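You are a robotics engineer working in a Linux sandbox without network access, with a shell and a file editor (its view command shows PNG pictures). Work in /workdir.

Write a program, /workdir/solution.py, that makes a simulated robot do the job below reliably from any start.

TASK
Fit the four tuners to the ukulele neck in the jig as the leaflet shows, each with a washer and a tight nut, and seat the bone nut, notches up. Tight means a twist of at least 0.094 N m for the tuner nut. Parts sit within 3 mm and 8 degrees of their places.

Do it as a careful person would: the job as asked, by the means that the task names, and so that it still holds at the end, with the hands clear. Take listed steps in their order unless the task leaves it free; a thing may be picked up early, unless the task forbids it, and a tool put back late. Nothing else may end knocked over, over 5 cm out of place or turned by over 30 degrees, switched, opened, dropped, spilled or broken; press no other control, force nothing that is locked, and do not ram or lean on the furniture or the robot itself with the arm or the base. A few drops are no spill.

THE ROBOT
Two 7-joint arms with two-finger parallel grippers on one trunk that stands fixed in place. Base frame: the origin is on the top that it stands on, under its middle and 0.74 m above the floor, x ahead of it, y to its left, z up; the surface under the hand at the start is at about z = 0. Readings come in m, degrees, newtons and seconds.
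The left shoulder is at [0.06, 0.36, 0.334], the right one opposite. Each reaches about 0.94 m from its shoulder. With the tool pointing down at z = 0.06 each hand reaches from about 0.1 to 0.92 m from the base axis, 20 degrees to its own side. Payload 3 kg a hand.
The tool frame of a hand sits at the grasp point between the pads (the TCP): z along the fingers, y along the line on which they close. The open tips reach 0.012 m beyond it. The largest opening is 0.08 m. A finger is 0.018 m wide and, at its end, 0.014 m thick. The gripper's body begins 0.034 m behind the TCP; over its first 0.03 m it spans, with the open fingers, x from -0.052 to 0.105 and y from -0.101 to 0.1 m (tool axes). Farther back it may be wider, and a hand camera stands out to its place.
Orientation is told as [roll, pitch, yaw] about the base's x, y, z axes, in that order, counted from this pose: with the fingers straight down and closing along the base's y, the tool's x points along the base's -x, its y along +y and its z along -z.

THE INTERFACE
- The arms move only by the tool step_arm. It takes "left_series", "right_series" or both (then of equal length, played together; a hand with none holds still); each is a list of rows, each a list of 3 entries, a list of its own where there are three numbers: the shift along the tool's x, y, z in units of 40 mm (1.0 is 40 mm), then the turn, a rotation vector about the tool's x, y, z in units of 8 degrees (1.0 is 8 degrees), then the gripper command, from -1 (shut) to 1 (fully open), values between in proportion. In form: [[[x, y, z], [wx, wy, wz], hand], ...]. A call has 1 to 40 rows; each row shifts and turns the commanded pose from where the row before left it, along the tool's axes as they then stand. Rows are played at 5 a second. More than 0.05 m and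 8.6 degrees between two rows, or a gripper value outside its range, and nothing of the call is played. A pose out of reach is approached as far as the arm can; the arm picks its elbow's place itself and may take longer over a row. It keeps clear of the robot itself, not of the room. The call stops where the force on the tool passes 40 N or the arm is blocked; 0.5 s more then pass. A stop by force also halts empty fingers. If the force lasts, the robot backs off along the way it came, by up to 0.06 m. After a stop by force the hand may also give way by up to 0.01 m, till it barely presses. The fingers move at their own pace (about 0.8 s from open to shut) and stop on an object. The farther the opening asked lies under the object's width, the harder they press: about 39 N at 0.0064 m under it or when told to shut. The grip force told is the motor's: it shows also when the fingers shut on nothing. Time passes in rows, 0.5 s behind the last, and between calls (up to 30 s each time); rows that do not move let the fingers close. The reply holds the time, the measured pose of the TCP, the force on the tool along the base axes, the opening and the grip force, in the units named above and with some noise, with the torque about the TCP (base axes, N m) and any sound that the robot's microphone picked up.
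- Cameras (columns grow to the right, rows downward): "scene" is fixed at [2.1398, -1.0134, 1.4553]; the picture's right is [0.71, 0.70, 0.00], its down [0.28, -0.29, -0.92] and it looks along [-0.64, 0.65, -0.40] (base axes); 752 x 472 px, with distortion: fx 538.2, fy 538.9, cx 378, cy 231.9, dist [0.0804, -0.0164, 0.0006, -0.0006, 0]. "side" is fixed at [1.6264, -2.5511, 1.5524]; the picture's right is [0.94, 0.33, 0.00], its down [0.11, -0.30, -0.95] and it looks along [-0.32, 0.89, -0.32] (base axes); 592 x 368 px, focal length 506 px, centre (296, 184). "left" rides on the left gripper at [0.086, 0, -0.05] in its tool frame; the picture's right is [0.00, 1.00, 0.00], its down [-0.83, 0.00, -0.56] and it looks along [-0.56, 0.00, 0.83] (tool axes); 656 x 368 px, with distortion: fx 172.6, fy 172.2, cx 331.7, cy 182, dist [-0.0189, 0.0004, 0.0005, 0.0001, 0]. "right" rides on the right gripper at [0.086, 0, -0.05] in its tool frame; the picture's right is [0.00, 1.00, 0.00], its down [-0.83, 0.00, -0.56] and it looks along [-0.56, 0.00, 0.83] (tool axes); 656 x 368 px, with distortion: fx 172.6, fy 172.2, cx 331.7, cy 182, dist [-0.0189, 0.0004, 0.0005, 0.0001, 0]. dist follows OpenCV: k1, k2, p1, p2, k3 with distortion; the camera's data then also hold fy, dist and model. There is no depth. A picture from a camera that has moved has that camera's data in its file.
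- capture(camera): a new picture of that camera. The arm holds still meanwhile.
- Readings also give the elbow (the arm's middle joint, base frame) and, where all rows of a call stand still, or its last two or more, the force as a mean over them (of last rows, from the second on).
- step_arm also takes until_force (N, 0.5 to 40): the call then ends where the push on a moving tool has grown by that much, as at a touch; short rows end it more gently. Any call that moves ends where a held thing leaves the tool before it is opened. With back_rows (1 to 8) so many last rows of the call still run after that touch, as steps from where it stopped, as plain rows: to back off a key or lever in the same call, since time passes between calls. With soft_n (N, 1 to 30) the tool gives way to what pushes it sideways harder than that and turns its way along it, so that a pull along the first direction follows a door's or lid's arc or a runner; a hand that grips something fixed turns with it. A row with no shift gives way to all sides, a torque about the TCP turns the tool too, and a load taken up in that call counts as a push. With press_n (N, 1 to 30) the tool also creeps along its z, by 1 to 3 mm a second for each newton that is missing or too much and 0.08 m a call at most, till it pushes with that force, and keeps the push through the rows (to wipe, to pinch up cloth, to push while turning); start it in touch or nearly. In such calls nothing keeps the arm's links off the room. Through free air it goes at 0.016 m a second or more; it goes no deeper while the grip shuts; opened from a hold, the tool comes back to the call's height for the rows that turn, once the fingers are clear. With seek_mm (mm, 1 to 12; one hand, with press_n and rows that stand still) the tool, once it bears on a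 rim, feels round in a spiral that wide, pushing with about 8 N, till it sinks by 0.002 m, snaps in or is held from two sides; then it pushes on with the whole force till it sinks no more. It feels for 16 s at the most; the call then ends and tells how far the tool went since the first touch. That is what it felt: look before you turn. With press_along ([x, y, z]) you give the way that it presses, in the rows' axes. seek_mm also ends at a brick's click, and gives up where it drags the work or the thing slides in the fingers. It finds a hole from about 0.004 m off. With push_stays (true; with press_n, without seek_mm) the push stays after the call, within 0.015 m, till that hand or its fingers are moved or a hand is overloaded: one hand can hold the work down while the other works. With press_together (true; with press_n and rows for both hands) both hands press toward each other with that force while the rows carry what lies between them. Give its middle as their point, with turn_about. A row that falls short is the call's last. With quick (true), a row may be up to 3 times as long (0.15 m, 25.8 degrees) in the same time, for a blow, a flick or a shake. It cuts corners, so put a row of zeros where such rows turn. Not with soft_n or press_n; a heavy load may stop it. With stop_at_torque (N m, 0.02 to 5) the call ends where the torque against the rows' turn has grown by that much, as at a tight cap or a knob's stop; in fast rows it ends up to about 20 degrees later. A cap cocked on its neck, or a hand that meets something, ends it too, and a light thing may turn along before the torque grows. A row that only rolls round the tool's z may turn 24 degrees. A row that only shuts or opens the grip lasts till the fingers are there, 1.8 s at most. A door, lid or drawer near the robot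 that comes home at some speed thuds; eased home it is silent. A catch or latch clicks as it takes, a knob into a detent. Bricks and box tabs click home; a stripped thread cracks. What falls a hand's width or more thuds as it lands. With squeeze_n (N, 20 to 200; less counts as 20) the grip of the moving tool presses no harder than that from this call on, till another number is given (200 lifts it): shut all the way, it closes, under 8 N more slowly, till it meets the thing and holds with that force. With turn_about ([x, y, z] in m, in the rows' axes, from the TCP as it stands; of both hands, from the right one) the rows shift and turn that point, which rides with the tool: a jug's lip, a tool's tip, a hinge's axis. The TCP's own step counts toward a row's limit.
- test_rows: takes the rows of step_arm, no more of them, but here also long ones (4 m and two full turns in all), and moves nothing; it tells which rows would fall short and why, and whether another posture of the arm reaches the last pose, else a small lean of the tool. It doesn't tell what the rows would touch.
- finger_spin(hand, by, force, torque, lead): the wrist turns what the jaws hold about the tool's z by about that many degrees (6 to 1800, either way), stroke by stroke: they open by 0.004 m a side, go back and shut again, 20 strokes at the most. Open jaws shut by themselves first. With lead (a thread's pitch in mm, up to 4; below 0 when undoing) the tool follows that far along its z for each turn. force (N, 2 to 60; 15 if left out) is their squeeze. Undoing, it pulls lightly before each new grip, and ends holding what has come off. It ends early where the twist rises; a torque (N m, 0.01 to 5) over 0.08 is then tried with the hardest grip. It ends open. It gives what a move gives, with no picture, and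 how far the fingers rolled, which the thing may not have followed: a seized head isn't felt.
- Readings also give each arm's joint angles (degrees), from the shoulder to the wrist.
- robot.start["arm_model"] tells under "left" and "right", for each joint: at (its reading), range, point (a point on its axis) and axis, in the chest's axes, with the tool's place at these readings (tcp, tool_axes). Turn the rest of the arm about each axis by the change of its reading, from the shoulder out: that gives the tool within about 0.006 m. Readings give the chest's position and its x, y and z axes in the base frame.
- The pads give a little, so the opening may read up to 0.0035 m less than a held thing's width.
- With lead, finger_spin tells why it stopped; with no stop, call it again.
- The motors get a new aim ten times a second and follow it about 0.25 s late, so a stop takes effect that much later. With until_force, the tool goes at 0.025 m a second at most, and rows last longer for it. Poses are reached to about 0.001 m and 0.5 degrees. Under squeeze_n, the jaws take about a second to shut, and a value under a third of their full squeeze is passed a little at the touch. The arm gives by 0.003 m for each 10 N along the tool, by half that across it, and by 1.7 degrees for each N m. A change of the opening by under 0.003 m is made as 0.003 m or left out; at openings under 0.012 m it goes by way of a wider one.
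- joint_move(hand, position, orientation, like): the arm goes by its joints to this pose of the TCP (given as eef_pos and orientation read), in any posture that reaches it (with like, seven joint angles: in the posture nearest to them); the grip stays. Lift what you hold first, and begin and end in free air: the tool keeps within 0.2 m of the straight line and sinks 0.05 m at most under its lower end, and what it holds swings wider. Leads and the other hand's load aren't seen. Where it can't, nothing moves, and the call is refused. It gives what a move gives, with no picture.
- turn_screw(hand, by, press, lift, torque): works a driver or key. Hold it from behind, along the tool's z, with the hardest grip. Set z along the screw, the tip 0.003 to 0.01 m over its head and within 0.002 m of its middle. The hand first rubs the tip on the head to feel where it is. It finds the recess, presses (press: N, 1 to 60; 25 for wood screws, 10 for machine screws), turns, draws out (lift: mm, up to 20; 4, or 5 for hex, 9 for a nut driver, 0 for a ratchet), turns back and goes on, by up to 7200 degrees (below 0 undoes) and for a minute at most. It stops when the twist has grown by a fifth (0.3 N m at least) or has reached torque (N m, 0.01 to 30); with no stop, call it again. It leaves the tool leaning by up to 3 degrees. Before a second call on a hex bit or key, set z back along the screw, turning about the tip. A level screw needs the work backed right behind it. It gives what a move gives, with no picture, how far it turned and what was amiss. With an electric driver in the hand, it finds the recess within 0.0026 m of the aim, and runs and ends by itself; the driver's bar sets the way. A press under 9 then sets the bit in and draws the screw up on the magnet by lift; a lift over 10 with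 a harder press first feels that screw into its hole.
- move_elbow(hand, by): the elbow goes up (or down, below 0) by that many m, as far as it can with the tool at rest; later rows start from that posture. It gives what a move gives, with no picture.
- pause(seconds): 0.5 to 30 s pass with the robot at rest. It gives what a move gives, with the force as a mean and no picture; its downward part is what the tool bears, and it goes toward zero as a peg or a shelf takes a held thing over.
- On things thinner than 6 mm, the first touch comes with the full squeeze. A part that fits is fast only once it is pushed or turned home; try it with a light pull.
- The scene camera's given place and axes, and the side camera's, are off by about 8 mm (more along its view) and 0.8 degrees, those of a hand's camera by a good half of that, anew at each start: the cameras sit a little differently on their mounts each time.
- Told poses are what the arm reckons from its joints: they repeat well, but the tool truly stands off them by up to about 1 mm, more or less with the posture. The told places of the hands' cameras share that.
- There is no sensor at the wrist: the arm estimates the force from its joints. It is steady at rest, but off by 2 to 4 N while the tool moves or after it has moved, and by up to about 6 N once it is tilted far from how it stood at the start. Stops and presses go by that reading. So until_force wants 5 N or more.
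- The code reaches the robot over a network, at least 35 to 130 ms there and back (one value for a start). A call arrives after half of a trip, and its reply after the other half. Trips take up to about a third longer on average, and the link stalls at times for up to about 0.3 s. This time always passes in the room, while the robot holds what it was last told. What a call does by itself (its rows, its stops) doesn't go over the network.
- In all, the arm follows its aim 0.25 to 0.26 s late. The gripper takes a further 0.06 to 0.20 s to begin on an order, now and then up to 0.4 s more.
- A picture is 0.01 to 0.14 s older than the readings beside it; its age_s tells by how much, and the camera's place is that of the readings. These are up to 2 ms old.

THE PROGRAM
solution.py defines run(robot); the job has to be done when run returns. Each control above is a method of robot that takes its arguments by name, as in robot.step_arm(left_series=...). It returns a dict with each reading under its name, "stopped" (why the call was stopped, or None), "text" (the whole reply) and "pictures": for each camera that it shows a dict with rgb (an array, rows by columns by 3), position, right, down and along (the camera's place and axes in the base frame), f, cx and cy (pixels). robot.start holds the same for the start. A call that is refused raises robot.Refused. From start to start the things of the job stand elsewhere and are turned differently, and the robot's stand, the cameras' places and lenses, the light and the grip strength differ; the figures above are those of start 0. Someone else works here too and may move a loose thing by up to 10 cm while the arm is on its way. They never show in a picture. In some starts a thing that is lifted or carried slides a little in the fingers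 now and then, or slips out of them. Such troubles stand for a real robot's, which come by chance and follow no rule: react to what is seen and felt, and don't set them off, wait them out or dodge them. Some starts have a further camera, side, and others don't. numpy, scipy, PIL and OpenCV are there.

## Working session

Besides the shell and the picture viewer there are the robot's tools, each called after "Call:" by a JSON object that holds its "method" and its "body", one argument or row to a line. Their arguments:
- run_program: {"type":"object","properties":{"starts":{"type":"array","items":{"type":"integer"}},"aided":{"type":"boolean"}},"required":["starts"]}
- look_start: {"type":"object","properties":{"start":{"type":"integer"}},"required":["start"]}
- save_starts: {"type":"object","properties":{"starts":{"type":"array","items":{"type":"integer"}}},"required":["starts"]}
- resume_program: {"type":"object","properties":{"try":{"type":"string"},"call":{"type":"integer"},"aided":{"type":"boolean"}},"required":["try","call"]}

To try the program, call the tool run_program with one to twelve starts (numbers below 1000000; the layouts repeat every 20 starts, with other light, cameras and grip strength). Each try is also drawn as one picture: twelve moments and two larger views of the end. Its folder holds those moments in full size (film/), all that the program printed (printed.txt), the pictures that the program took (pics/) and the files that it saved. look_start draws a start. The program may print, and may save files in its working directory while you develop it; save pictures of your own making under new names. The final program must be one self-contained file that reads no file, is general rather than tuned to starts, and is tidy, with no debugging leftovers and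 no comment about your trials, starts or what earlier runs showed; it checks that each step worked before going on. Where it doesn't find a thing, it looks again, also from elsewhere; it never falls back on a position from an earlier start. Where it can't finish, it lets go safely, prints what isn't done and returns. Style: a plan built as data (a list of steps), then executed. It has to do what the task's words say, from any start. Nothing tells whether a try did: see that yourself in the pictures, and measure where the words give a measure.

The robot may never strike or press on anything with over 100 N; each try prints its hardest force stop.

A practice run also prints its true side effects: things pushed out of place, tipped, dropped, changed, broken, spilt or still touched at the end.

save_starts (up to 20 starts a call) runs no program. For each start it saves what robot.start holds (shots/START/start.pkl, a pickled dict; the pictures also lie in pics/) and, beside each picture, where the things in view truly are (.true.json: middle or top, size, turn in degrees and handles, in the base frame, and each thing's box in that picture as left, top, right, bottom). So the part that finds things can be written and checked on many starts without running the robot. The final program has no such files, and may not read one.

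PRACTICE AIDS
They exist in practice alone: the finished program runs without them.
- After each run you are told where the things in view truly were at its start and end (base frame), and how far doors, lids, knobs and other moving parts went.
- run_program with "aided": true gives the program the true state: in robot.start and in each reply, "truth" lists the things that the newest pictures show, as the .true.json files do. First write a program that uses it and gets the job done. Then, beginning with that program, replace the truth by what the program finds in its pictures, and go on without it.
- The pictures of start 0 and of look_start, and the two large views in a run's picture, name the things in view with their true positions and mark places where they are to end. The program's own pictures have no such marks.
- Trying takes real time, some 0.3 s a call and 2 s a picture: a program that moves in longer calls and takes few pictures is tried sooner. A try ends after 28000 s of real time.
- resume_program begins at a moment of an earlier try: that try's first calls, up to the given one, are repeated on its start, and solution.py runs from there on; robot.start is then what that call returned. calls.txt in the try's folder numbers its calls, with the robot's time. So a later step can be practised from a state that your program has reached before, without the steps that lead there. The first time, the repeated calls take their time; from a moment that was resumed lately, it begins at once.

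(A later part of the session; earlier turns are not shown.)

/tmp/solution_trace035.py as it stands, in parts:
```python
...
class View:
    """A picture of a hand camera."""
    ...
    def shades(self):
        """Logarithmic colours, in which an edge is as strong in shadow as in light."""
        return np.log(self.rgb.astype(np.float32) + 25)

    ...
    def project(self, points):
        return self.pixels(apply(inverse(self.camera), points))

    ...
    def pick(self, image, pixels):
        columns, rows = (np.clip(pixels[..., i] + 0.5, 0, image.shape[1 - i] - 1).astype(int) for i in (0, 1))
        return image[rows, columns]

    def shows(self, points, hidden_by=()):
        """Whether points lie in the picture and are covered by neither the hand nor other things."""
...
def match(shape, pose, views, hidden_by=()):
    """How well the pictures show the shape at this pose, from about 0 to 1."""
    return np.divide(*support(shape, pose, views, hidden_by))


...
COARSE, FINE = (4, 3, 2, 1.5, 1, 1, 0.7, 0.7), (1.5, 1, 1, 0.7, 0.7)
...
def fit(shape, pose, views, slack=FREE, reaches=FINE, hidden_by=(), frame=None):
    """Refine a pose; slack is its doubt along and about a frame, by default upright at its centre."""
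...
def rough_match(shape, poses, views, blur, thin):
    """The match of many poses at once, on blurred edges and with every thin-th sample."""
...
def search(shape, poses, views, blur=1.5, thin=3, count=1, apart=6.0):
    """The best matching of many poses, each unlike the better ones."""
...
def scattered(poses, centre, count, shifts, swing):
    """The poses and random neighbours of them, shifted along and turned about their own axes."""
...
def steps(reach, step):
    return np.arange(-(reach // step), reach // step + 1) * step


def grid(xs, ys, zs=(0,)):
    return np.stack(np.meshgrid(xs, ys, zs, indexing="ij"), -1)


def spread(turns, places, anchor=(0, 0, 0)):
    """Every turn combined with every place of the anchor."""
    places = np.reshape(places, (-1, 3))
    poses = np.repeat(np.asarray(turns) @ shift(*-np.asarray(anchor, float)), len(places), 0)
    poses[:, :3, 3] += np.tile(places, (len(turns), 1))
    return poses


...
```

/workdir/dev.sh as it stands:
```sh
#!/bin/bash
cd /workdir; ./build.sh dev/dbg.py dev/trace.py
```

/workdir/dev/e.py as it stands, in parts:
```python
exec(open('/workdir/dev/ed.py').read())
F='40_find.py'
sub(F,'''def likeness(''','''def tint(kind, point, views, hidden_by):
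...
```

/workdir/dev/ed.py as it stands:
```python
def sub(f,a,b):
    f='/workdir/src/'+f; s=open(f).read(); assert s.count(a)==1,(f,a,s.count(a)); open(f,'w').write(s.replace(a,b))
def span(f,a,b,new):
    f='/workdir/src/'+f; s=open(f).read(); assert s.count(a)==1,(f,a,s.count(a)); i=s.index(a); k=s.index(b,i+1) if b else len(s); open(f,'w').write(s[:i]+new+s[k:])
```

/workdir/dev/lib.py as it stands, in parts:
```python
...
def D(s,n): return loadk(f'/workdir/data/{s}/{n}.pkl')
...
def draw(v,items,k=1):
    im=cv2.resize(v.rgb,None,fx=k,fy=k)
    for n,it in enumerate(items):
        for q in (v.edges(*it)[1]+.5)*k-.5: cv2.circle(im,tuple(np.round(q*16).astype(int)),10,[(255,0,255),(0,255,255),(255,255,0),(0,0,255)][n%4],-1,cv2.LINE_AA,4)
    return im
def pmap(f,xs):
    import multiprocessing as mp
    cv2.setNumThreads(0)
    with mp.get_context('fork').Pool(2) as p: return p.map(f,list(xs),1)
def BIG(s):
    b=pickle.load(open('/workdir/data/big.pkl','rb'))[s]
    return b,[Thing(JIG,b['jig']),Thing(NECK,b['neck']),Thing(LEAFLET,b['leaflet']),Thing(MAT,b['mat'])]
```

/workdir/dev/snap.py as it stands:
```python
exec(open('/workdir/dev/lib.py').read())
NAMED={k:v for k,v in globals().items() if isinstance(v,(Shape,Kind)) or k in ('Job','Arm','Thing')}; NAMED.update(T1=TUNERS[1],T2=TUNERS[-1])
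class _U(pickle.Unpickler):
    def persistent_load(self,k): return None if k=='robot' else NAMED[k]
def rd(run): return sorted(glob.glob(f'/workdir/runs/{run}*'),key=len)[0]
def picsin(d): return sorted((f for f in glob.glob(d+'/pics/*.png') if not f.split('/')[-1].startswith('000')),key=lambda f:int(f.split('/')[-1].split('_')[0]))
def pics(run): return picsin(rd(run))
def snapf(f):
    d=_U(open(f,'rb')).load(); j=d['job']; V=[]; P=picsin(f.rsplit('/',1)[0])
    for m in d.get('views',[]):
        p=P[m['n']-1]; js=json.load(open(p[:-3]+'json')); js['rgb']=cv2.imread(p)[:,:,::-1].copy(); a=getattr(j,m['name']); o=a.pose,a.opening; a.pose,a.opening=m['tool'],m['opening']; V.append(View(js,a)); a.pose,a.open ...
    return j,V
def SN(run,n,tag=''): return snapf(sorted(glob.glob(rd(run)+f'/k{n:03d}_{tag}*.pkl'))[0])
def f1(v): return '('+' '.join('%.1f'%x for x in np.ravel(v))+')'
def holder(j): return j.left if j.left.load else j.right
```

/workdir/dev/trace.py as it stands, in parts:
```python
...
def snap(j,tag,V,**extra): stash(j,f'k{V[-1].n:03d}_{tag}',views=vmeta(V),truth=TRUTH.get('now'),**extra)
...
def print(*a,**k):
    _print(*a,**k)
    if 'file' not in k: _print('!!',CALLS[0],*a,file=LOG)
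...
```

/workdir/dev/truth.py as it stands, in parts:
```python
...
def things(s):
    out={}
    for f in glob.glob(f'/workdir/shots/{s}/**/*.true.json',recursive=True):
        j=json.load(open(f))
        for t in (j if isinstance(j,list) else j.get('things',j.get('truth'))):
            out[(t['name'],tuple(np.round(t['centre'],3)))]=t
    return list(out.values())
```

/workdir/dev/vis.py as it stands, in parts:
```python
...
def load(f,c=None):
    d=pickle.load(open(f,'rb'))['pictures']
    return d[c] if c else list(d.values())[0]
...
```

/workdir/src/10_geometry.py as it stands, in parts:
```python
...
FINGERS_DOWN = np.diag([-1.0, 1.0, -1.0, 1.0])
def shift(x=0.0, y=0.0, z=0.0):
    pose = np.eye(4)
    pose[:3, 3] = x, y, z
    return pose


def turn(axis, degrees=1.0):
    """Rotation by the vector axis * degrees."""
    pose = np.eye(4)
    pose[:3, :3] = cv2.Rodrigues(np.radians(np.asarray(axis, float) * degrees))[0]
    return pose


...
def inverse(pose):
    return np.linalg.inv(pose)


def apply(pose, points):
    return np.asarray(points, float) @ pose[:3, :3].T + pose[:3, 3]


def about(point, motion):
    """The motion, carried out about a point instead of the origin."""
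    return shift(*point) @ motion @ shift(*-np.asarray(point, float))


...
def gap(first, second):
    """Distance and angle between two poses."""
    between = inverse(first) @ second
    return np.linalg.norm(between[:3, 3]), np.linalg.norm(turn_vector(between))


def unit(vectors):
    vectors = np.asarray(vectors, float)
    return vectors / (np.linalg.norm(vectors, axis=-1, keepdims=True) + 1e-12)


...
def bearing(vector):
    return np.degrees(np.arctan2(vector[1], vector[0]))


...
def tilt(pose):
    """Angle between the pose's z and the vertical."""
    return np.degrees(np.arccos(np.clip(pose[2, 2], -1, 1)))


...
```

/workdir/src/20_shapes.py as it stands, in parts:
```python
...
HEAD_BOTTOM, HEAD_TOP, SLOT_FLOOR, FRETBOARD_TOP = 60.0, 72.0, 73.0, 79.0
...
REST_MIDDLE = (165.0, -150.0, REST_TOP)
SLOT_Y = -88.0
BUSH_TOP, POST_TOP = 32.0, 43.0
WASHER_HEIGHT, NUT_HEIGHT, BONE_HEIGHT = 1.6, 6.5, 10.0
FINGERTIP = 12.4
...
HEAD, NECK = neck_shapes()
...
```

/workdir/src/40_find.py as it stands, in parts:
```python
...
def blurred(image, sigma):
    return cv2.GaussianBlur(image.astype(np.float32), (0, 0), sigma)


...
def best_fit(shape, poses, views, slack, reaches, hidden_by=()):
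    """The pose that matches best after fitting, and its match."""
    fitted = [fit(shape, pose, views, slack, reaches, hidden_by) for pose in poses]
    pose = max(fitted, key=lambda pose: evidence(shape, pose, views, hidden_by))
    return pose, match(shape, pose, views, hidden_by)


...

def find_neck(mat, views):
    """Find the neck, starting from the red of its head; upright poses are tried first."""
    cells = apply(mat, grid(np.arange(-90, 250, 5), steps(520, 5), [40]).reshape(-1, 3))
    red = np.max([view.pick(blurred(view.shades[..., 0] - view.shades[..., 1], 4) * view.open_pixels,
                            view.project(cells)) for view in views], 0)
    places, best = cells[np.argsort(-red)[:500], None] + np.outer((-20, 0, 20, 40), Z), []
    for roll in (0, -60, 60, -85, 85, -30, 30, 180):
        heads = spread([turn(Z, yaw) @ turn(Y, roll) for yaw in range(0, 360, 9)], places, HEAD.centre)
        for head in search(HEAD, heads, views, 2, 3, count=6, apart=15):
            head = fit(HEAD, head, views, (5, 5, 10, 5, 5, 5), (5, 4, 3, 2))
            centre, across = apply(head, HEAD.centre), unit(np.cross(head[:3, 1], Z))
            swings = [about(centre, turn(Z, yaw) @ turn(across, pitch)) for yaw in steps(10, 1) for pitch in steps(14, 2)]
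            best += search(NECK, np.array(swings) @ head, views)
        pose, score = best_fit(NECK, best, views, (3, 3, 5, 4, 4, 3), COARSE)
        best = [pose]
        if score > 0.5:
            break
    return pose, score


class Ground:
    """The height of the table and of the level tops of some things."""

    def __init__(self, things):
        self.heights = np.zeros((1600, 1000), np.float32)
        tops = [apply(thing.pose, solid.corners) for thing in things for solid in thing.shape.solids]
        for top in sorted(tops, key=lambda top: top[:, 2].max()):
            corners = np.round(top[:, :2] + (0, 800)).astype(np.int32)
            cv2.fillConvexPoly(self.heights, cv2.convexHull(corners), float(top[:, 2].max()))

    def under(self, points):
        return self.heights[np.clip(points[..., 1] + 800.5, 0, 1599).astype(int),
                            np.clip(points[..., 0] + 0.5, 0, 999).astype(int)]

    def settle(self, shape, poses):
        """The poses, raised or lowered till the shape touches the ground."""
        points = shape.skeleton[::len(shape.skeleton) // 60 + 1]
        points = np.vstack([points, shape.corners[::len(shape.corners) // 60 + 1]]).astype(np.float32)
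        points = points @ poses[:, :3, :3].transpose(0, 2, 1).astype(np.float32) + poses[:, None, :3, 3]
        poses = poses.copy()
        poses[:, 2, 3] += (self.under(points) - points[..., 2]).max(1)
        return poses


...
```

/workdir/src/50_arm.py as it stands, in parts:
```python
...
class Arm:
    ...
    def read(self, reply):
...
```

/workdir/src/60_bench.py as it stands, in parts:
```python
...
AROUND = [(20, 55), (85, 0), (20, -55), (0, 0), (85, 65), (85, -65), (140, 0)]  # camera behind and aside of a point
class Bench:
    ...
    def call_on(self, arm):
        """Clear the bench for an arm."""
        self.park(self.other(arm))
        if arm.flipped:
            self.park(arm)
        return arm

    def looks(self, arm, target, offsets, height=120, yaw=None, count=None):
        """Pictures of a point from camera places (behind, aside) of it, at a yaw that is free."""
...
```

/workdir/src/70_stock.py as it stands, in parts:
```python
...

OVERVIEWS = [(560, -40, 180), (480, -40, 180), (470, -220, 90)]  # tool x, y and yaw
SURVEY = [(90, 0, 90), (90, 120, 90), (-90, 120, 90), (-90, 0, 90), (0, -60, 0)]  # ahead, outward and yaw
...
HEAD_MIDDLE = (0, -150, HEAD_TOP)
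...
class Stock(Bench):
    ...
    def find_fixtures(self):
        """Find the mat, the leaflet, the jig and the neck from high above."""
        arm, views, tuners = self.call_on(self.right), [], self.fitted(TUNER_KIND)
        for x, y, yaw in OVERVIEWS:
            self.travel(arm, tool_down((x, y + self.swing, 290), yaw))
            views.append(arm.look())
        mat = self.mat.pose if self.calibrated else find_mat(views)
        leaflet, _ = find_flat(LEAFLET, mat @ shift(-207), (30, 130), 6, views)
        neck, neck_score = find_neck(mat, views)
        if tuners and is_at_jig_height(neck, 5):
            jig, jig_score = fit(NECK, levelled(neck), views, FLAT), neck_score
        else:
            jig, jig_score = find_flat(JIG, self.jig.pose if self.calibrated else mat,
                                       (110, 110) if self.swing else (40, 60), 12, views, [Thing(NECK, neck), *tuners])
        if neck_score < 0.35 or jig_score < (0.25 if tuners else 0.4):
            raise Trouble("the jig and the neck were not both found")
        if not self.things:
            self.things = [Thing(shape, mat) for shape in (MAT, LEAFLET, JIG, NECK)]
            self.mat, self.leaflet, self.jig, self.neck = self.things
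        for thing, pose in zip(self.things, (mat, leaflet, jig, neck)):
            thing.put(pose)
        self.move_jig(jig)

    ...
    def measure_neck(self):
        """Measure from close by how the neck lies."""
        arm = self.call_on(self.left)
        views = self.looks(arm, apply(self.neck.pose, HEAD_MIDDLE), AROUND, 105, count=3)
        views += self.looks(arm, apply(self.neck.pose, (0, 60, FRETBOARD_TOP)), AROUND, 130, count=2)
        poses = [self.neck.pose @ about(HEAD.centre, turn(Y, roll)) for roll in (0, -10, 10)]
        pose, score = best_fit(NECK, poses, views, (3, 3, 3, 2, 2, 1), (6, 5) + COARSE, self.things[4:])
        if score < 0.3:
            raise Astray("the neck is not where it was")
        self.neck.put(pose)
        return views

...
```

View /workdir/v/a.png

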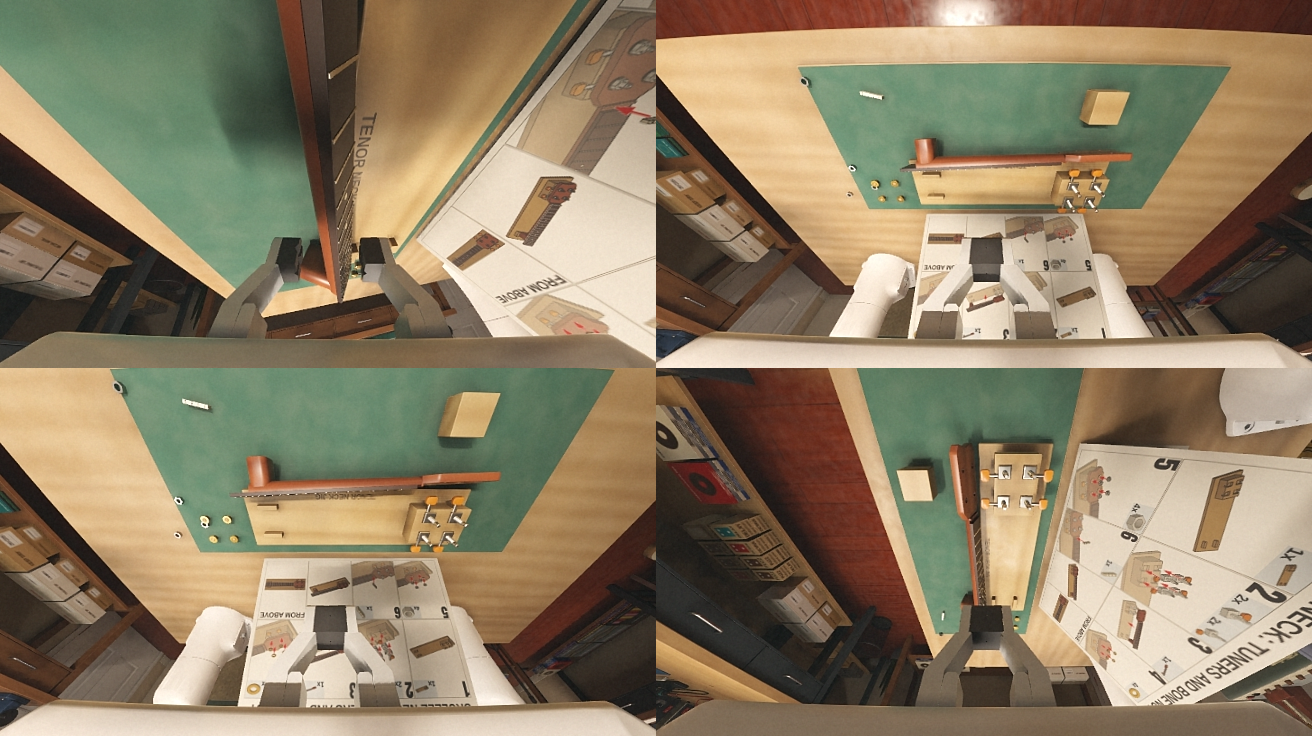

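```bash
cd /workdir && cat >> dev/snap.py <<'EOF'
import re
def moveviews(run,j):
    """All views of a run, from moves.txt, with the mounts of job j."""
    d=rd(run); P=picsin(d); last={}; V={}
    for l in open(d+'/moves.txt'):
        w=l.split()
        if w[1]=='capture':
            n=int(w[2]); a=getattr(j,w[3]); p=P[n-1]; js=json.load(open(p[:-3]+'json')); js['rgb']=cv2.imread(p)[:,:,::-1].copy()
            o=a.pose,a.opening; a.pose,a.opening=last[w[3]]; V[n]=View(js,a); a.pose,a.opening=o
        else:
            m=re.search(r'\(([-\d. ]+)\) \(([-\d. ]+)\) F \([^)]*\) w([-\d.]+)',l); T=shift(*map(float,m[1].split())); T[:3,:3]=Rotation.from_euler('xyz',list(map(float,m[2].split())),degrees=True).as_matrix(); last[w[2]]=(T@FINGERS_DOWN,float(m[3]))
    return V
def JOB(run,name): return _U(open(rd(run)+'/'+name+'.pkl','rb')).load()['job']
EOF
cat > /tmp/t4.py <<'EOF'
exec(open('/workdir/dev/snap.py').read())
j=JOB('038_start9','step10'); V=moveviews('038_start9',j)
def neckness(v):
    red,green=v.shades[...,0],v.shades[...,1]
    return red-green-0.5*(green-np.percentile(green[v.open_pixels>0],75))
rows=[]
for W in ([V[13],V[15]],D(12,'over')[::2],D(7,'over')[::2]):
    rows.append(np.hstack([ (v.rgb*(0.25+0.75*(cv2.dilate(blurred(neckness(v),1),np.ones((3,3)))>0.65))[...,None]).astype(np.uint8)[:260] for v in W]))
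cv2.imwrite('/workdir/v/a.png',np.vstack(rows)[:,:,::-1])
EOF
python3 /tmp/t4.py
```

```text
Traceback (most recent call last):
  File "/tmp/t4.py", line 7, in <module>
    for W in ([V[13],V[15]],D(12,'over')[::2],D(7,'over')[::2]):
                            ~~~~~~~~~~~~^^^^^
KeyError: slice(None, None, 2)
```

View /workdir/v/a.png

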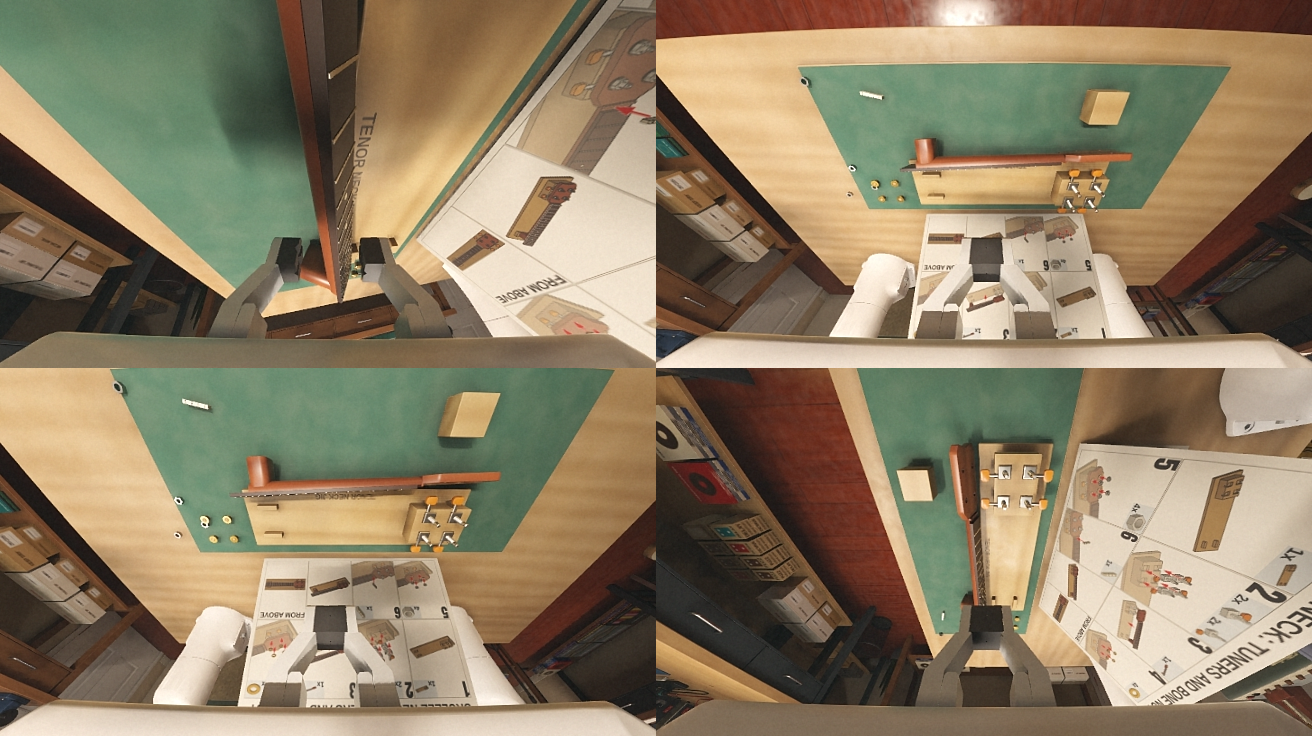

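```bash
cd /workdir && python3 - <<'EOF'
exec(open('/workdir/dev/snap.py').read())
d=D(12,'over'); print({k:type(v) for k,v in d.items()}); b,T=BIG(12); print(b.keys())
EOF
grep -n "def loadk" -A8 dev/dbg.py | cut -c1-200
```

```text
{'views': <class 'list'>, 'm0': <class 'dict'>}
dict_keys(['mat', 'jig', 'leaflet', 'neck', 'right', 'left'])
23:def loadk(f):
24-    d=pickle.load(open(f,'rb')); out=[]; arms={}
25-    for e in d['views']:
26-        a=arms.setdefault(e['name'],FakeArm()); a.mount=e['mount']; a.name=e['name']
27-        v=View.__new__(View); v.rgb=e['rgb']; v.arm=a; v.tool=e['tool']; v.focal=e['focal']; v.middle=e['middle']; v.lens=e['lens']; v.fingers=finger_shape(round(e['opening'])); out.append(v)
28-    d['views']=out; return d
```

```bash
cd /workdir && sed -i "s/D(12,'over')\[::2\]/D(12,'over')['views'][::2]/; s/D(7,'over')\[::2\]/D(7,'over')['views'][::2]/" /tmp/t4.py && python3 /tmp/t4.py
```

```text
Traceback (most recent call last):
  File "/tmp/t4.py", line 9, in <module>
    cv2.imwrite('/workdir/v/a.png',np.vstack(rows)[:,:,::-1])
                                   ~~~~~~~~~^^^^^^
ValueError: all the input array dimensions except for the concatenation axis must match exactly, but along dimension 1, the array at index 0 has size 1312 and the array at index 1 has size 656
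```

View /workdir/v/a.png

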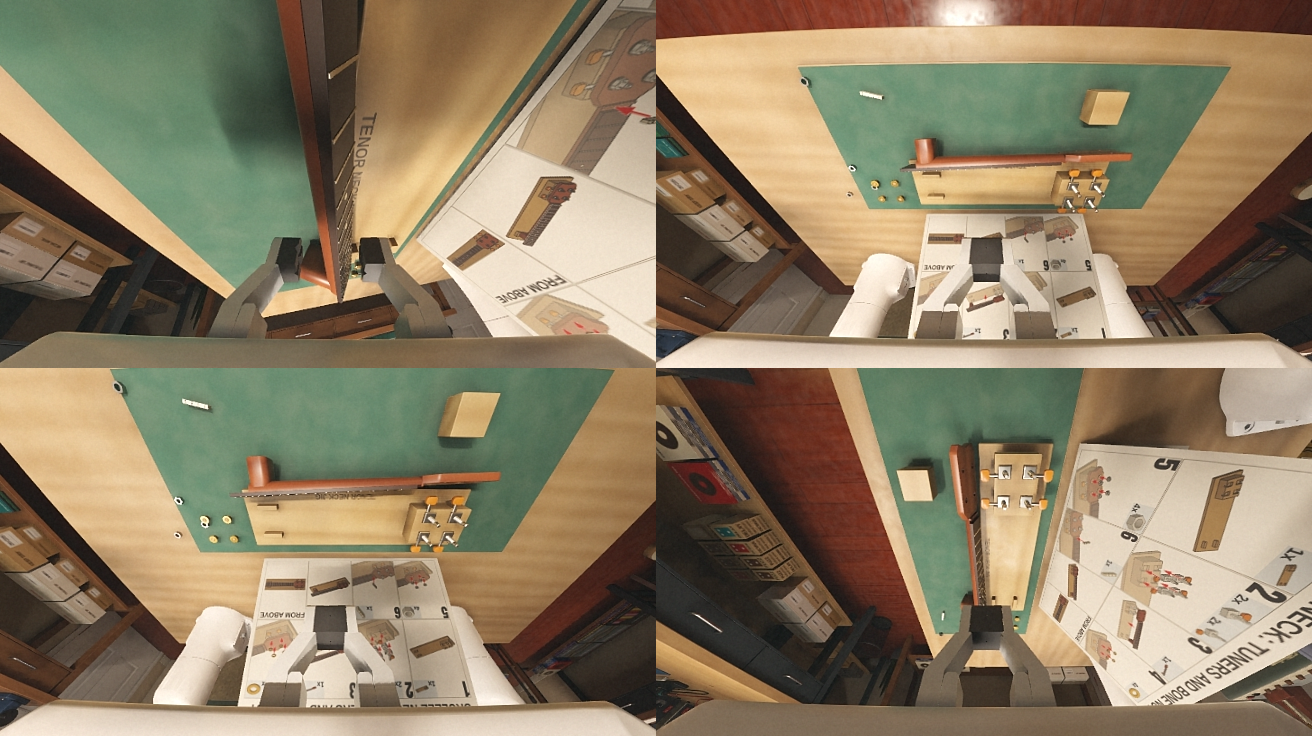

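```bash
cd /workdir && rm -f v/a.png; sed -i "s/\['views'\]\[::2\]/['views'][:2]/g; s/\[:260\]/[:230,60:600]/" /tmp/t4.py && python3 /tmp/t4.py
```

```text
(no output)
```

View /workdir/v/a.png

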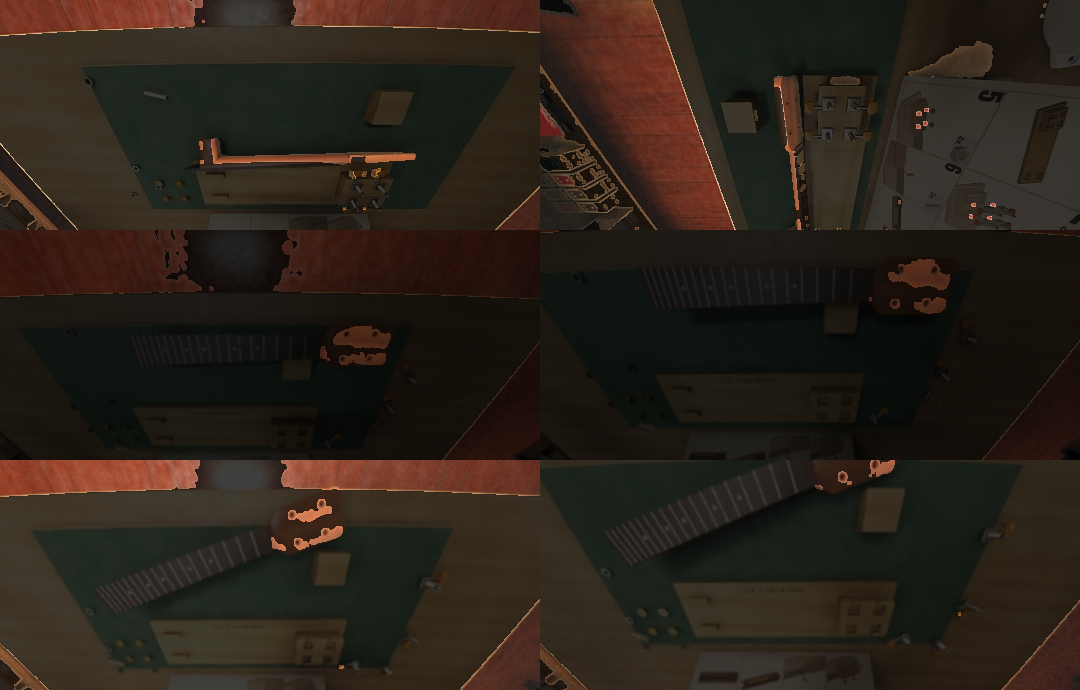

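```bash
cd /workdir && cat > /tmp/fn.py <<'EOF'
import copy
def rosiness(view):
    """Above zero on the neck's red wood and dark fretboard, below on the mat and on pale wood."""
    return (blurred(view.shades @ (1, -2, 1), 1) > THR) * view.open_pixels

def masked(view, mask):
    view = copy.copy(view)
    view.directions = view.directions * cv2.dilate(mask, np.ones((5, 5)))[..., None]
    return view
THR=0.03
def find_neck2(mat, views):
    cells = apply(mat, grid(np.arange(-90, 270, 4), steps(520, 4), [45]).reshape(-1, 3))
    masks = [rosiness(view) for view in views]
    seen = [view.shows(cells) for view in views]
    votes = sum(shown * (2 * view.pick(cv2.dilate(mask, np.ones((5, 5))), view.project(cells)) - 1.2)
                for view, mask, shown in zip(views, masks, seen))
    places = cells[votes > 1]
    line = cv2.fitLine(places[:, :2].astype(np.float32), cv2.DIST_WELSCH, 20, 0.01, 0.01).ravel()
    frame = shift(*line[2:], 45) @ turn(Z, bearing(line) - 90)
    local = apply(inverse(frame), places)
    ends = np.percentile(local[np.abs(local[:, 0]) < 35, 1], (1, 99))
    frame = frame @ shift(0, ends.mean())
    views = [masked(view, mask) for view, mask in zip(views, masks)]
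    spine, options = np.array([0, 0, 70.0]), []
    for yaw, roll in itertools.product((0, 180), range(0, 360, 30)):
        poses = [frame @ turn(Z, yaw) @ turn(Y, roll) @ shift(*-spine)]
        for blur, scale, count in ((3, 1.0, 1500), (2, 0.5, 150), (1.2, 0.25, 150)):
            poses = search(NECK, scattered(poses, spine, count, scale * np.array([10, 18, 10]), scale * np.array([3, 12, 3])), views, blur, 12, 4)
        options.append(poses[0])
    return (*best_fit(NECK, search(NECK, np.array(options), views, 1.2, 2, 6), views, (3, 3, 5, 4, 4, 3), COARSE), frame, ends)
EOF
cat > /tmp/t5.py <<'EOF'
exec(open('/workdir/dev/snap.py').read()); exec(open('/tmp/fn.py').read())
j=JOB('038_start9','step10'); V=moveviews('038_start9',j)
def one(c):
    t=time.time()
    if isinstance(c,tuple): W=[V[i] for i in c]; mat=j.mat.pose; true=None
    else:
        b,T=BIG(c); W=D(c,'over')['views']; mat=b['mat']; true=b['neck']
        for v in W: v.arm.mount=b['right']
    p,s,fr,e=find_neck2(mat,W); L=inverse(mat)@p
    print(c,len(W),'%.2f'%s,f1(apply(L,NECK.centre)),'y%.0f t%.0f'%(bearing(L[:3,1])-90,tilt(L)),'' if true is None else f1(gap(p,true)),'len %.0f'%np.ptp(e),'seed',f1(apply(inverse(p),fr[:3,3])-(0,0,70)),'%.0fs'%(time.time()-t),flush=True)
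    return p
R=pmap(one,[(1,2,3),(13,14,15),(33,34,35),(44,45,46)]+list(range(20)))
rm=[draw(V[n],[(NECK,R[k])],2)[100:500,250:1100] for k,n in ((1,13),(3,44))]
cv2.imwrite('/workdir/v/a.png',np.vstack(rm)[:,:,::-1])
EOF
rm -f v/a.png; OMP_NUM_THREADS=1 python3 /tmp/t5.py
```

```text
(13, 14, 15) 3 0.45 (89.4 -1.8 39.7) y1 t66  len 381 seed (0.8 -5.5 -8.4) 3s
(1, 2, 3) 3 0.47 (90.9 -0.9 40.5) y7 t60  len 379 seed (1.5 -5.5 -12.5) 3s
(33, 34, 35) 3 0.51 (46.1 -88.2 51.3) y-175 t104  len 390 seed (1.9 -18.5 8.8) 3s
(44, 45, 46) 3 0.52 (46.5 -100.3 47.0) y-177 t106  len 381 seed (2.1 -26.6 9.0) 3s
0 2 0.08 (161.2 -193.5 65.0) y-181 t143 (226.1 179.9) len 130 seed (13.2 -40.7 -4.5) 2s
1 2 0.44 (184.6 -96.8 35.7) y-186 t10 (1.3 0.8) len 414 seed (1.3 24.7 -13.9) 2s
2 2 0.66 (163.9 2.2 38.7) y0 t0 (1.6 1.1) len 440 seed (-1.9 7.8 -13.1) 2s
3 2 0.10 (162.4 -90.7 46.3) y-182 t93 (119.1 174.3) len 163 seed (-3.3 43.3 -22.7) 2s
4 2 0.51 (138.0 -41.0 38.6) y-6 t0 (0.3 0.2) len 421 seed (-8.1 -7.4 -13.1) 2s
5 2 0.47 (207.1 15.4 23.4) y6 t6 (0.5 0.4) len 349 seed (-15.0 -7.3 3.3) 2s
6 2 0.60 (164.0 1.6 35.8) y0 t1 (3.1 1.2) len 436 seed (-2.0 10.2 -10.2) 2s
7 2 0.37 (185.0 39.2 15.6) y17 t5 (10.3 6.0) len 403 seed (-13.9 13.4 10.9) 2s
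8 2 0.47 (164.7 2.6 38.5) y0 t0 (0.9 0.8) len 419 seed (-5.6 -6.1 -13.0) 2s
9 2 0.51 (164.5 2.3 38.4) y0 t0 (0.4 0.3) len 435 seed (-4.9 4.6 -12.8) 2s
10 2 0.04 (155.9 -95.8 20.4) y2 t108 (126.7 109.8) len 212 seed (-27.5 -6.7 -22.7) 2s
11 2 0.46 (164.8 2.2 39.1) y0 t1 (1.2 1.1) len 420 seed (-8.0 -2.3 -13.7) 2s
12 2 0.07 (197.1 -194.7 39.8) y-181 t87 (123.5 179.7) len 127 seed (-4.5 50.5 -23.5) 2s
13 2 0.63 (164.3 2.3 38.5) y0 t0 (1.5 0.6) len 440 seed (-1.2 3.8 -13.0) 2s
14 2 0.59 (164.8 2.5 36.5) y0 t1 (1.9 1.0) len 436 seed (-2.5 9.3 -10.8) 2s
15 2 0.54 (164.2 2.2 38.8) y0 t0 (1.1 0.8) len 432 seed (-2.2 3.8 -13.3) 2s
16 2 0.46 (146.6 -99.0 39.9) y-181 t4 (1.0 0.9) len 416 seed (0.6 -0.9 -14.3) 2s
17 2 0.60 (181.5 67.4 36.1) y2 t3 (4.6 2.9) len 441 seed (-2.1 18.6 -10.1) 2s
18 2 0.61 (164.8 1.8 38.8) y0 t0 (0.8 0.1) len 436 seed (-3.4 6.2 -13.3) 2s
19 2 0.45 (164.7 1.0 31.6) y-0 t2 (7.5 2.1) len 413 seed (-6.8 -4.1 -6.1) 2s
```

View /workdir/v/a.png

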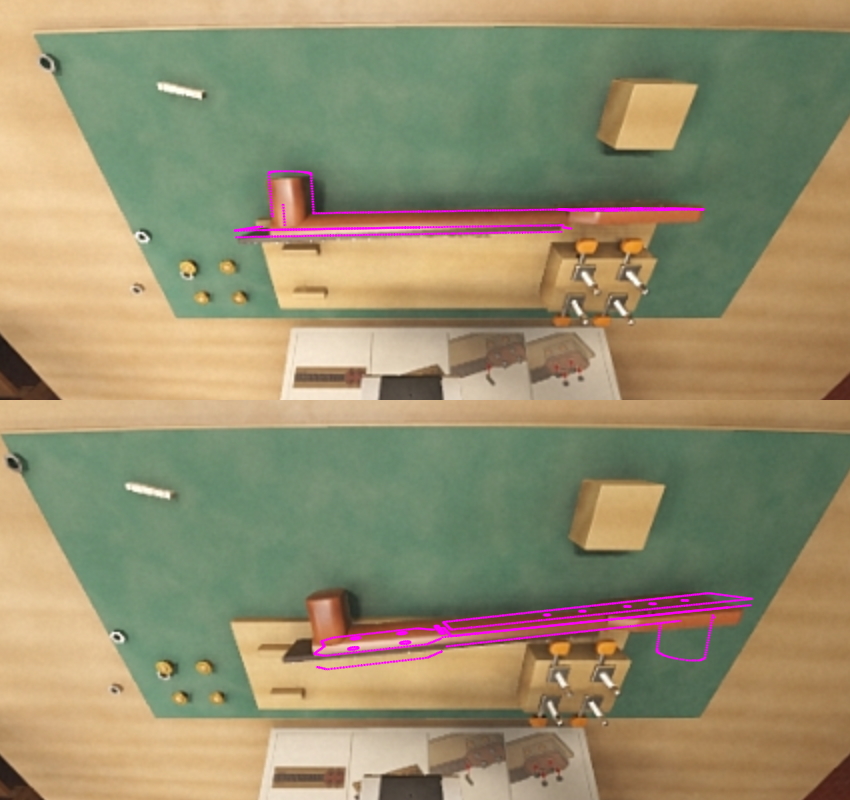

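```bash
cd /workdir && cat > /tmp/fn.py <<'EOF'
def neck_mask(view, cells):
    """Where a picture shows the neck's red wood or dark fretboard, which are rosier than all else on the cells."""
    rosy = blurred(view.shades @ (1, -2, 1), 1)
    mask = rosy > np.percentile(view.pick(rosy, view.project(cells[view.shows(cells)])), PCT) + THR
    return blurred(np.where(view.open_pixels, cv2.dilate(mask.astype(np.uint8), np.ones((3, 3))), 0.6), 1.5)
THR=0.12; PCT=80
def find_neck2(mat, views):
    cells = apply(mat, grid(np.arange(-90, 270, 4), steps(520, 4), [45]).reshape(-1, 3))
    masks = [neck_mask(view, cells) for view in views]

    def cover(points):
        return np.mean([view.pick(mask, view.project(points)) for view, mask in zip(views, masks)], 0)

    def rating(poses):
        body = NECK.corners.T
        return cover((poses[:, :3, :3] @ body + poses[:, :3, 3:]).transpose(0, 2, 1)).mean(1) + W * rough_match(NECK, poses, views, 1.5, 12)

    places = cells[np.argsort(-cover(cells))[:500]]
    line = cv2.fitLine(places[:, :2].astype(np.float32), cv2.DIST_WELSCH, 20, 0.01, 0.01).ravel()
    frame = shift(*line[2:], 50) @ turn(Z, bearing(line) - 90)
    spine, options = np.array([0, 0, 70.0]), []
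    for yaw, roll in itertools.product((0, 180), range(0, 360, 30)):
        poses = [frame @ turn(Z, yaw) @ turn(Y, roll) @ shift(*-spine)]
        for scale, count in ((1.0, 2000), (0.4, 150), (0.2, 150), (0.1, 100)):
            poses = scattered(poses, spine, count, scale * np.array([10, 45, 10]), scale * np.array([3, 15, 3]))
            poses = poses[np.argsort(-rating(poses))[:4]]
        options.append(fit(NECK, poses[0], views, (3, 3, 5, 4, 4, 3), COARSE[2:]))
    r=rating(np.array(options)); pose=options[r.argmax()]
    other=max(x for x,o in zip(r,options) if gap(o,pose)[1]>25)
    return pose, match(NECK,pose,views), frame, (r.max(),other)
W=0.5
EOF
sed -i "s/'len %.0f'%np.ptp(e)/'r %.2f %.2f'%e/" /tmp/t5.py; rm -f v/a.png; OMP_NUM_THREADS=1 python3 /tmp/t5.py
```

```text
(1, 2, 3) 3 0.47 (93.6 -13.1 41.0) y7 t63  r 0.82 0.78 seed (3.5 43.3 -9.8) 5s
(13, 14, 15) 3 0.58 (85.3 0.4 31.6) y2 t66  r 0.89 0.84 seed (13.4 6.1 -3.8) 5s
(44, 45, 46) 3 0.51 (80.8 -63.8 41.2) y5 t76  r 0.89 0.87 seed (5.8 8.6 -6.4) 5s
(33, 34, 35) 3 0.56 (76.8 -48.5 35.6) y6 t75  r 0.98 0.87 seed (11.8 6.7 -6.3) 5s
1 2 0.75 (184.4 -97.1 35.8) y-186 t10 (1.6 1.1) r 0.73 0.71 seed (-4.9 -68.5 6.8) 3s
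0 2 0.02 (143.8 -281.8 83.1) y-181 t133 (308.2 171.9) r 0.79 0.72 seed (2.1 -151.3 -1.5) 3s
2 2 0.16 (164.2 57.2 43.0) y-181 t2 (57.9 178.8) r 0.83 0.82 seed (-2.0 178.1 -18.6) 3s
3 2 0.66 (164.8 2.0 34.6) y-0 t1 (4.6 1.3) r 0.96 0.92 seed (-2.4 -68.0 -5.5) 3s
4 2 0.09 (98.8 -336.7 62.2) y-183 t113 (312.8 175.0) r 0.88 0.84 seed (13.8 -157.1 -12.8) 3s
5 2 0.21 (272.4 -182.0 48.2) y-169 t91 (233.5 172.7) r 0.79 0.76 seed (-0.9 -121.3 17.2) 3s
6 2 0.10 (162.9 51.6 59.0) y-180 t177 (131.9 177.0) r 0.80 0.78 seed (0.2 176.8 -19.7) 3s
7 2 0.13 (236.2 -173.3 17.0) y-154 t81 (237.2 178.1) r 0.80 0.77 seed (29.1 -111.2 12.9) 3s
8 2 0.44 (159.2 -0.1 31.8) y0 t10 (16.6 11.0) r 0.73 0.73 seed (-1.0 -130.9 -0.7) 4s
9 2 0.74 (164.5 2.2 38.3) y0 t0 (0.3 0.3) r 0.85 0.83 seed (-1.8 -112.1 -7.8) 4s
10 2 0.64 (163.8 2.5 39.1) y0 t1 (3.1 2.1) r 0.84 0.84 seed (-3.5 -105.5 -9.0) 3s
11 2 0.02 (151.9 -300.2 71.7) y-180 t156 (320.2 171.7) r 0.66 0.62 seed (11.1 -156.1 -16.6) 4s
12 2 0.01 (184.9 -445.5 49.1) y-3 t19 (356.5 14.5) r 0.88 0.87 seed (3.4 205.9 -5.0) 3s
13 2 0.01 (161.8 -290.0 55.9) y-176 t86 (303.7 176.2) r 0.74 0.72 seed (19.1 -145.7 -3.3) 3s
14 2 0.16 (163.9 57.3 40.6) y-180 t0 (59.2 179.5) r 0.81 0.79 seed (-1.1 183.0 -9.7) 3s
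15 2 0.02 (160.6 -301.0 76.8) y-178 t155 (321.3 169.9) r 0.71 0.69 seed (9.4 -155.9 -18.2) 3s
16 2 0.07 (154.2 -97.2 32.4) y3 t89 (68.8 177.7) r 0.90 0.85 seed (6.9 112.0 -15.2) 3s
17 2 0.22 (179.7 105.7 36.2) y-178 t3 (43.0 179.9) r 0.71 0.70 seed (2.0 174.0 -0.7) 3s
18 2 0.03 (150.6 -20.3 50.6) y-174 t111 (103.7 173.1) r 0.88 0.87 seed (5.9 88.4 -20.2) 3s
19 2 0.19 (168.6 32.5 36.3) y-181 t11 (32.6 179.3) r 0.87 0.86 seed (4.3 133.6 -16.0) 3s
```

```bash
cd /workdir && cat > /tmp/fn.py <<'EOF'
def find_neck2(mat, views, yaws=steps(45,6), rolls=(0, -60, 60, -80, 80, -100, 100, -30, 30, 180)):
    cells = apply(mat, grid(np.arange(-90, 250, 5), steps(520, 5), [40]).reshape(-1, 3))
    red = np.max([view.pick(blurred(view.shades[..., 0] - view.shades[..., 1], 4) * view.open_pixels,
                            view.project(cells)) for view in views], 0)
    places, best = cells[np.argsort(-red)[:500], None] + np.outer((-20, 0, 20, 40), Z), []
    for roll in rolls:
        heads = spread([turn(Z, yaw) @ turn(Y, roll) for yaw in yaws], places, HEAD.centre)
        for head in search(HEAD, heads, views, 2, 3, count=6, apart=15):
            head = fit(HEAD, head, views, (5, 5, 10, 5, 5, 5), (5, 4, 3, 2))
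            centre, across = apply(head, HEAD.centre), unit(np.cross(head[:3, 1], Z))
            swings = [about(centre, turn(Z, yaw) @ turn(across, pitch)) for yaw in steps(10, 1) for pitch in steps(14, 2)]
            best += search(NECK, np.array(swings) @ head, views)
        pose, score = best_fit(NECK, best, views, (3, 3, 5, 4, 4, 3), COARSE)
        best = [pose]
        if score > 0.5 and roll==0:
            break
    return pose, score, mat, (0,0)
EOF
sed -i "s/+list(range(20))//" /tmp/t5.py; rm -f v/a.png; OMP_NUM_THREADS=1 python3 /tmp/t5.py
```

```text
(13, 14, 15) 3 0.54 (76.8 -6.1 21.2) y5 t64  r 0.00 0.00 seed (-50.8 17.0 40.3) 16s
(1, 2, 3) 3 0.48 (91.3 -0.2 34.3) y8 t49  r 0.00 0.00 seed (-85.4 13.6 26.1) 16s
(33, 34, 35) 3 0.53 (17.4 54.4 14.6) y10 t105  r 0.00 0.00 seed (36.4 -41.1 -36.8) 15s
(44, 45, 46) 3 0.43 (67.2 -37.7 26.3) y4 t51  r 0.00 0.00 seed (-61.9 43.3 13.4) 15s
```

```bash
cd /workdir && cat > /tmp/e4.py <<'EOF'
exec(open('/workdir/dev/ed.py').read())
span('40_find.py','def find_neck(mat, views):','class Ground:','''def neck_cells(mat):
    return apply(mat, grid(np.arange(-90, 260, 5), steps(520, 5), [45]).reshape(-1, 3))


def find_upright_neck(mat, views):
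    """Find the neck, starting from the red of its head."""
    cells, poses = neck_cells(mat), []
    red = np.max([view.pick(blurred(view.shades[..., 0] - view.shades[..., 1], 4) * view.open_pixels,
                            view.project(cells)) for view in views], 0)
    places = cells[np.argsort(-red)[:500], None] + np.outer((-25, -5, 15, 35), Z)
    heads = spread([turn(Z, yaw) for yaw in range(0, 360, 9)], places, HEAD.centre)
    for head in search(HEAD, heads, views, 2, 3, count=6, apart=15):
        head = fit(HEAD, head, views, (5, 5, 10, 5, 5, 5), (5, 4, 3, 2))
        centre, across = apply(head, HEAD.centre), unit(np.cross(head[:3, 1], Z))
        swings = [about(centre, turn(Z, yaw) @ turn(across, pitch)) for yaw in steps(10, 1) for pitch in steps(14, 2)]
        poses += search(NECK, np.array(swings) @ head, views)
    return best_fit(NECK, poses, views, (3, 3, 5, 4, 4, 3), COARSE)


def neck_mask(view, cells):
    """Where a picture shows the neck, which is rosier than the mat and the pale wood on the cells."""
    rosy = blurred(view.shades @ (1, -2, 1), 1)
    mask = rosy > np.percentile(view.pick(rosy, view.project(cells[view.shows(cells)])), 80) + 0.12
    return blurred(np.where(view.open_pixels, cv2.dilate(mask.astype(np.uint8), np.ones((3, 3))), 0.6), 1.5)


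def find_fallen_neck(mat, before, views):
    """Find the neck rolled over by any angle, by its colour and its edges; it points about as it did before."""
    cells, options = neck_cells(mat), []
    masks = [neck_mask(view, cells) for view in views]

    def cover(points):
        return np.mean([view.pick(mask, view.project(points)) for view, mask in zip(views, masks)], 0)

    def best_of(poses):
        corners = (poses[:, :3, :3] @ NECK.corners.T + poses[:, :3, 3:]).transpose(0, 2, 1)
        return poses[np.argsort(-cover(corners).mean(1) - 0.5 * rough_match(NECK, poses, views, 1.5, 12))[:4]]

    places = cells[np.argsort(-cover(cells))[:300], :2].astype(np.float32)
    way, middle = cv2.fitLine(places, cv2.DIST_WELSCH, 20, 0.01, 0.01).reshape(2, 2)
    line = shift(*middle, 50) @ turn(Z, bearing(way * np.sign(way @ before[:2, 1])) - 90)
    for roll, along in itertools.product(range(0, 360, 30), (-60, 60)):
        poses = [line @ shift(0, along) @ turn(Y, roll) @ shift(*-NECK_AXIS)]
        for scale, count in ((1.0, 2000), (0.4, 150), (0.2, 150), (0.1, 100)):
            poses = best_of(scattered(poses, NECK_AXIS, count, scale * np.array([10, 45, 10]), scale * np.array([3, 15, 3])))
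        options.append(fit(NECK, poses[0], views, (3, 3, 5, 4, 4, 3), COARSE[2:]))
    pose = best_of(np.array(options))[0]
    return pose, match(NECK, pose, views)


''')
sub('20_shapes.py','SLOT_Y = -88.0\n','SLOT_Y = -88.0\nNECK_AXIS = np.array([0.0, 0.0, 70.0])\n')
sub('70_stock.py','OVERVIEWS = [(560, -40, 180), (480, -40, 180), (470, -220, 90)]','OVERVIEWS = [(560, -40, 180), (480, -40, 180), (470, -220, 90), (430, -40, 0)]')
sub('70_stock.py','for x, y, yaw in OVERVIEWS:','for x, y, yaw in OVERVIEWS[:4 if self.things else 3]:  # the last one is close to the leaflet')
sub('70_stock.py','''        neck, neck_score = find_neck(mat, views)
''','''        neck, neck_score = find_upright_neck(mat, views)
        if neck_score < 0.5 or tilt(neck) > 15:
            fallen = find_fallen_neck(mat, self.neck.pose if self.things else mat, views)
            neck, neck_score = fallen if fallen[1] > neck_score - 0.1 * (tilt(neck) > 15) else (neck, neck_score)
''')
span('70_stock.py','''        arm = self.call_on(self.left)
        views = self.looks(arm, apply(self.neck.pose, HEAD_MIDDLE)''','        if score < 0.3:','''        arm, views = self.call_on(self.left), []
        for y, height, count in ((HEAD_MIDDLE[1], 100, 3), (60, 130, 2)):
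            place = apply(self.neck.pose, NECK_AXIS + y * Y)
            views += self.looks(arm, place + max(0, HEAD_TOP - place[2]) * Z, AROUND, height, count=count)
        poses = search(NECK, scattered([self.neck.pose], NECK_AXIS, 4000, (5, 8, 5), (2, 8, 2)), views, 2.5, 8, 4)
        pose, score = best_fit(NECK, [self.neck.pose, *poses], views, (3, 3, 3, 2, 2, 1), (6, 5) + COARSE, self.things[4:])
''')
EOF
python3 /tmp/e4.py; cat > /tmp/t5.py <<'EOF'
exec(open('/workdir/dev/snap.py').read())
j=JOB('038_start9','step10'); V=moveviews('038_start9',j)
def one(c):
    t=time.time()
    if isinstance(c,tuple):
        W=[V[i] for i in c]; mat=j.mat.pose; u,us=find_upright_neck(mat,W); p,s=find_fallen_neck(mat,mat,W); L=inverse(mat)@p
        return f'{c} up {us:.2f} t{tilt(u):.0f} fallen {s:.2f} {f1(apply(L,NECK.centre))} y{bearing(L[:3,1])-90:.0f} t{tilt(L):.0f} {time.time()-t:.0f}s'
    b,T=BIG(c); W=D(c,'over')['views']; mat=b['mat']
    for v in W: v.arm.mount=b['right']
    p,s=find_upright_neck(mat,W); return f'{c}:{s:.2f}/{gap(p,b["neck"])[0]:.1f}'
R=pmap(one,[(1,2,3),(13,14,15),(33,34,35),(44,45,46)]+list(range(20))); print('\n'.join(R[:4])); print(*R[4:])
EOF
OMP_NUM_THREADS=1 python3 /tmp/t5.py; grep -h "fixtures" runs/037_*/log.txt | awk '{print $(NF-4)}' | tr '\n' ' '
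```

```text
(1, 2, 3) up 0.20 t15 fallen 0.47 (92.2 -3.9 28.8) y6 t62 7s
(13, 14, 15) up 0.28 t18 fallen 0.55 (82.9 0.3 28.4) y3 t65 8s
(33, 34, 35) up 0.15 t18 fallen 0.47 (78.0 -55.1 34.8) y6 t77 7s
(44, 45, 46) up 0.15 t36 fallen 0.52 (80.4 -60.9 40.9) y5 t76 8s
0:0.69/0.6 1:0.75/1.3 2:0.69/1.3 3:0.73/1.3 4:0.70/0.3 5:0.68/0.8 6:0.63/3.2 7:0.63/4.6 8:0.67/0.9 9:0.74/0.6 10:0.64/2.4 11:0.65/0.5 12:0.65/1.6 13:0.69/1.2 14:0.69/1.9 15:0.64/0.5 16:0.64/1.0 17:0.73/0.4 18:0.66/0.8 19:0.72/0.7
0.67 0.69 0.61 0.66 0.69 0.67 0.72 0.62 0.67 0.62 0.68 0.74 
```

```bash
cd /workdir && cat > /tmp/e5.py <<'EOF'
exec(open('/workdir/dev/ed.py').read())
span('70_stock.py','        if neck_score < 0.5 or tilt(neck) > 15:','        if tuners and is_at','''        if neck_score < 0.4:
            neck, neck_score = find_fallen_neck(mat, self.neck.pose if self.things else mat, views)
''')
EOF
python3 /tmp/e5.py; ./dev.sh
```

```text
2196 solution.py
```

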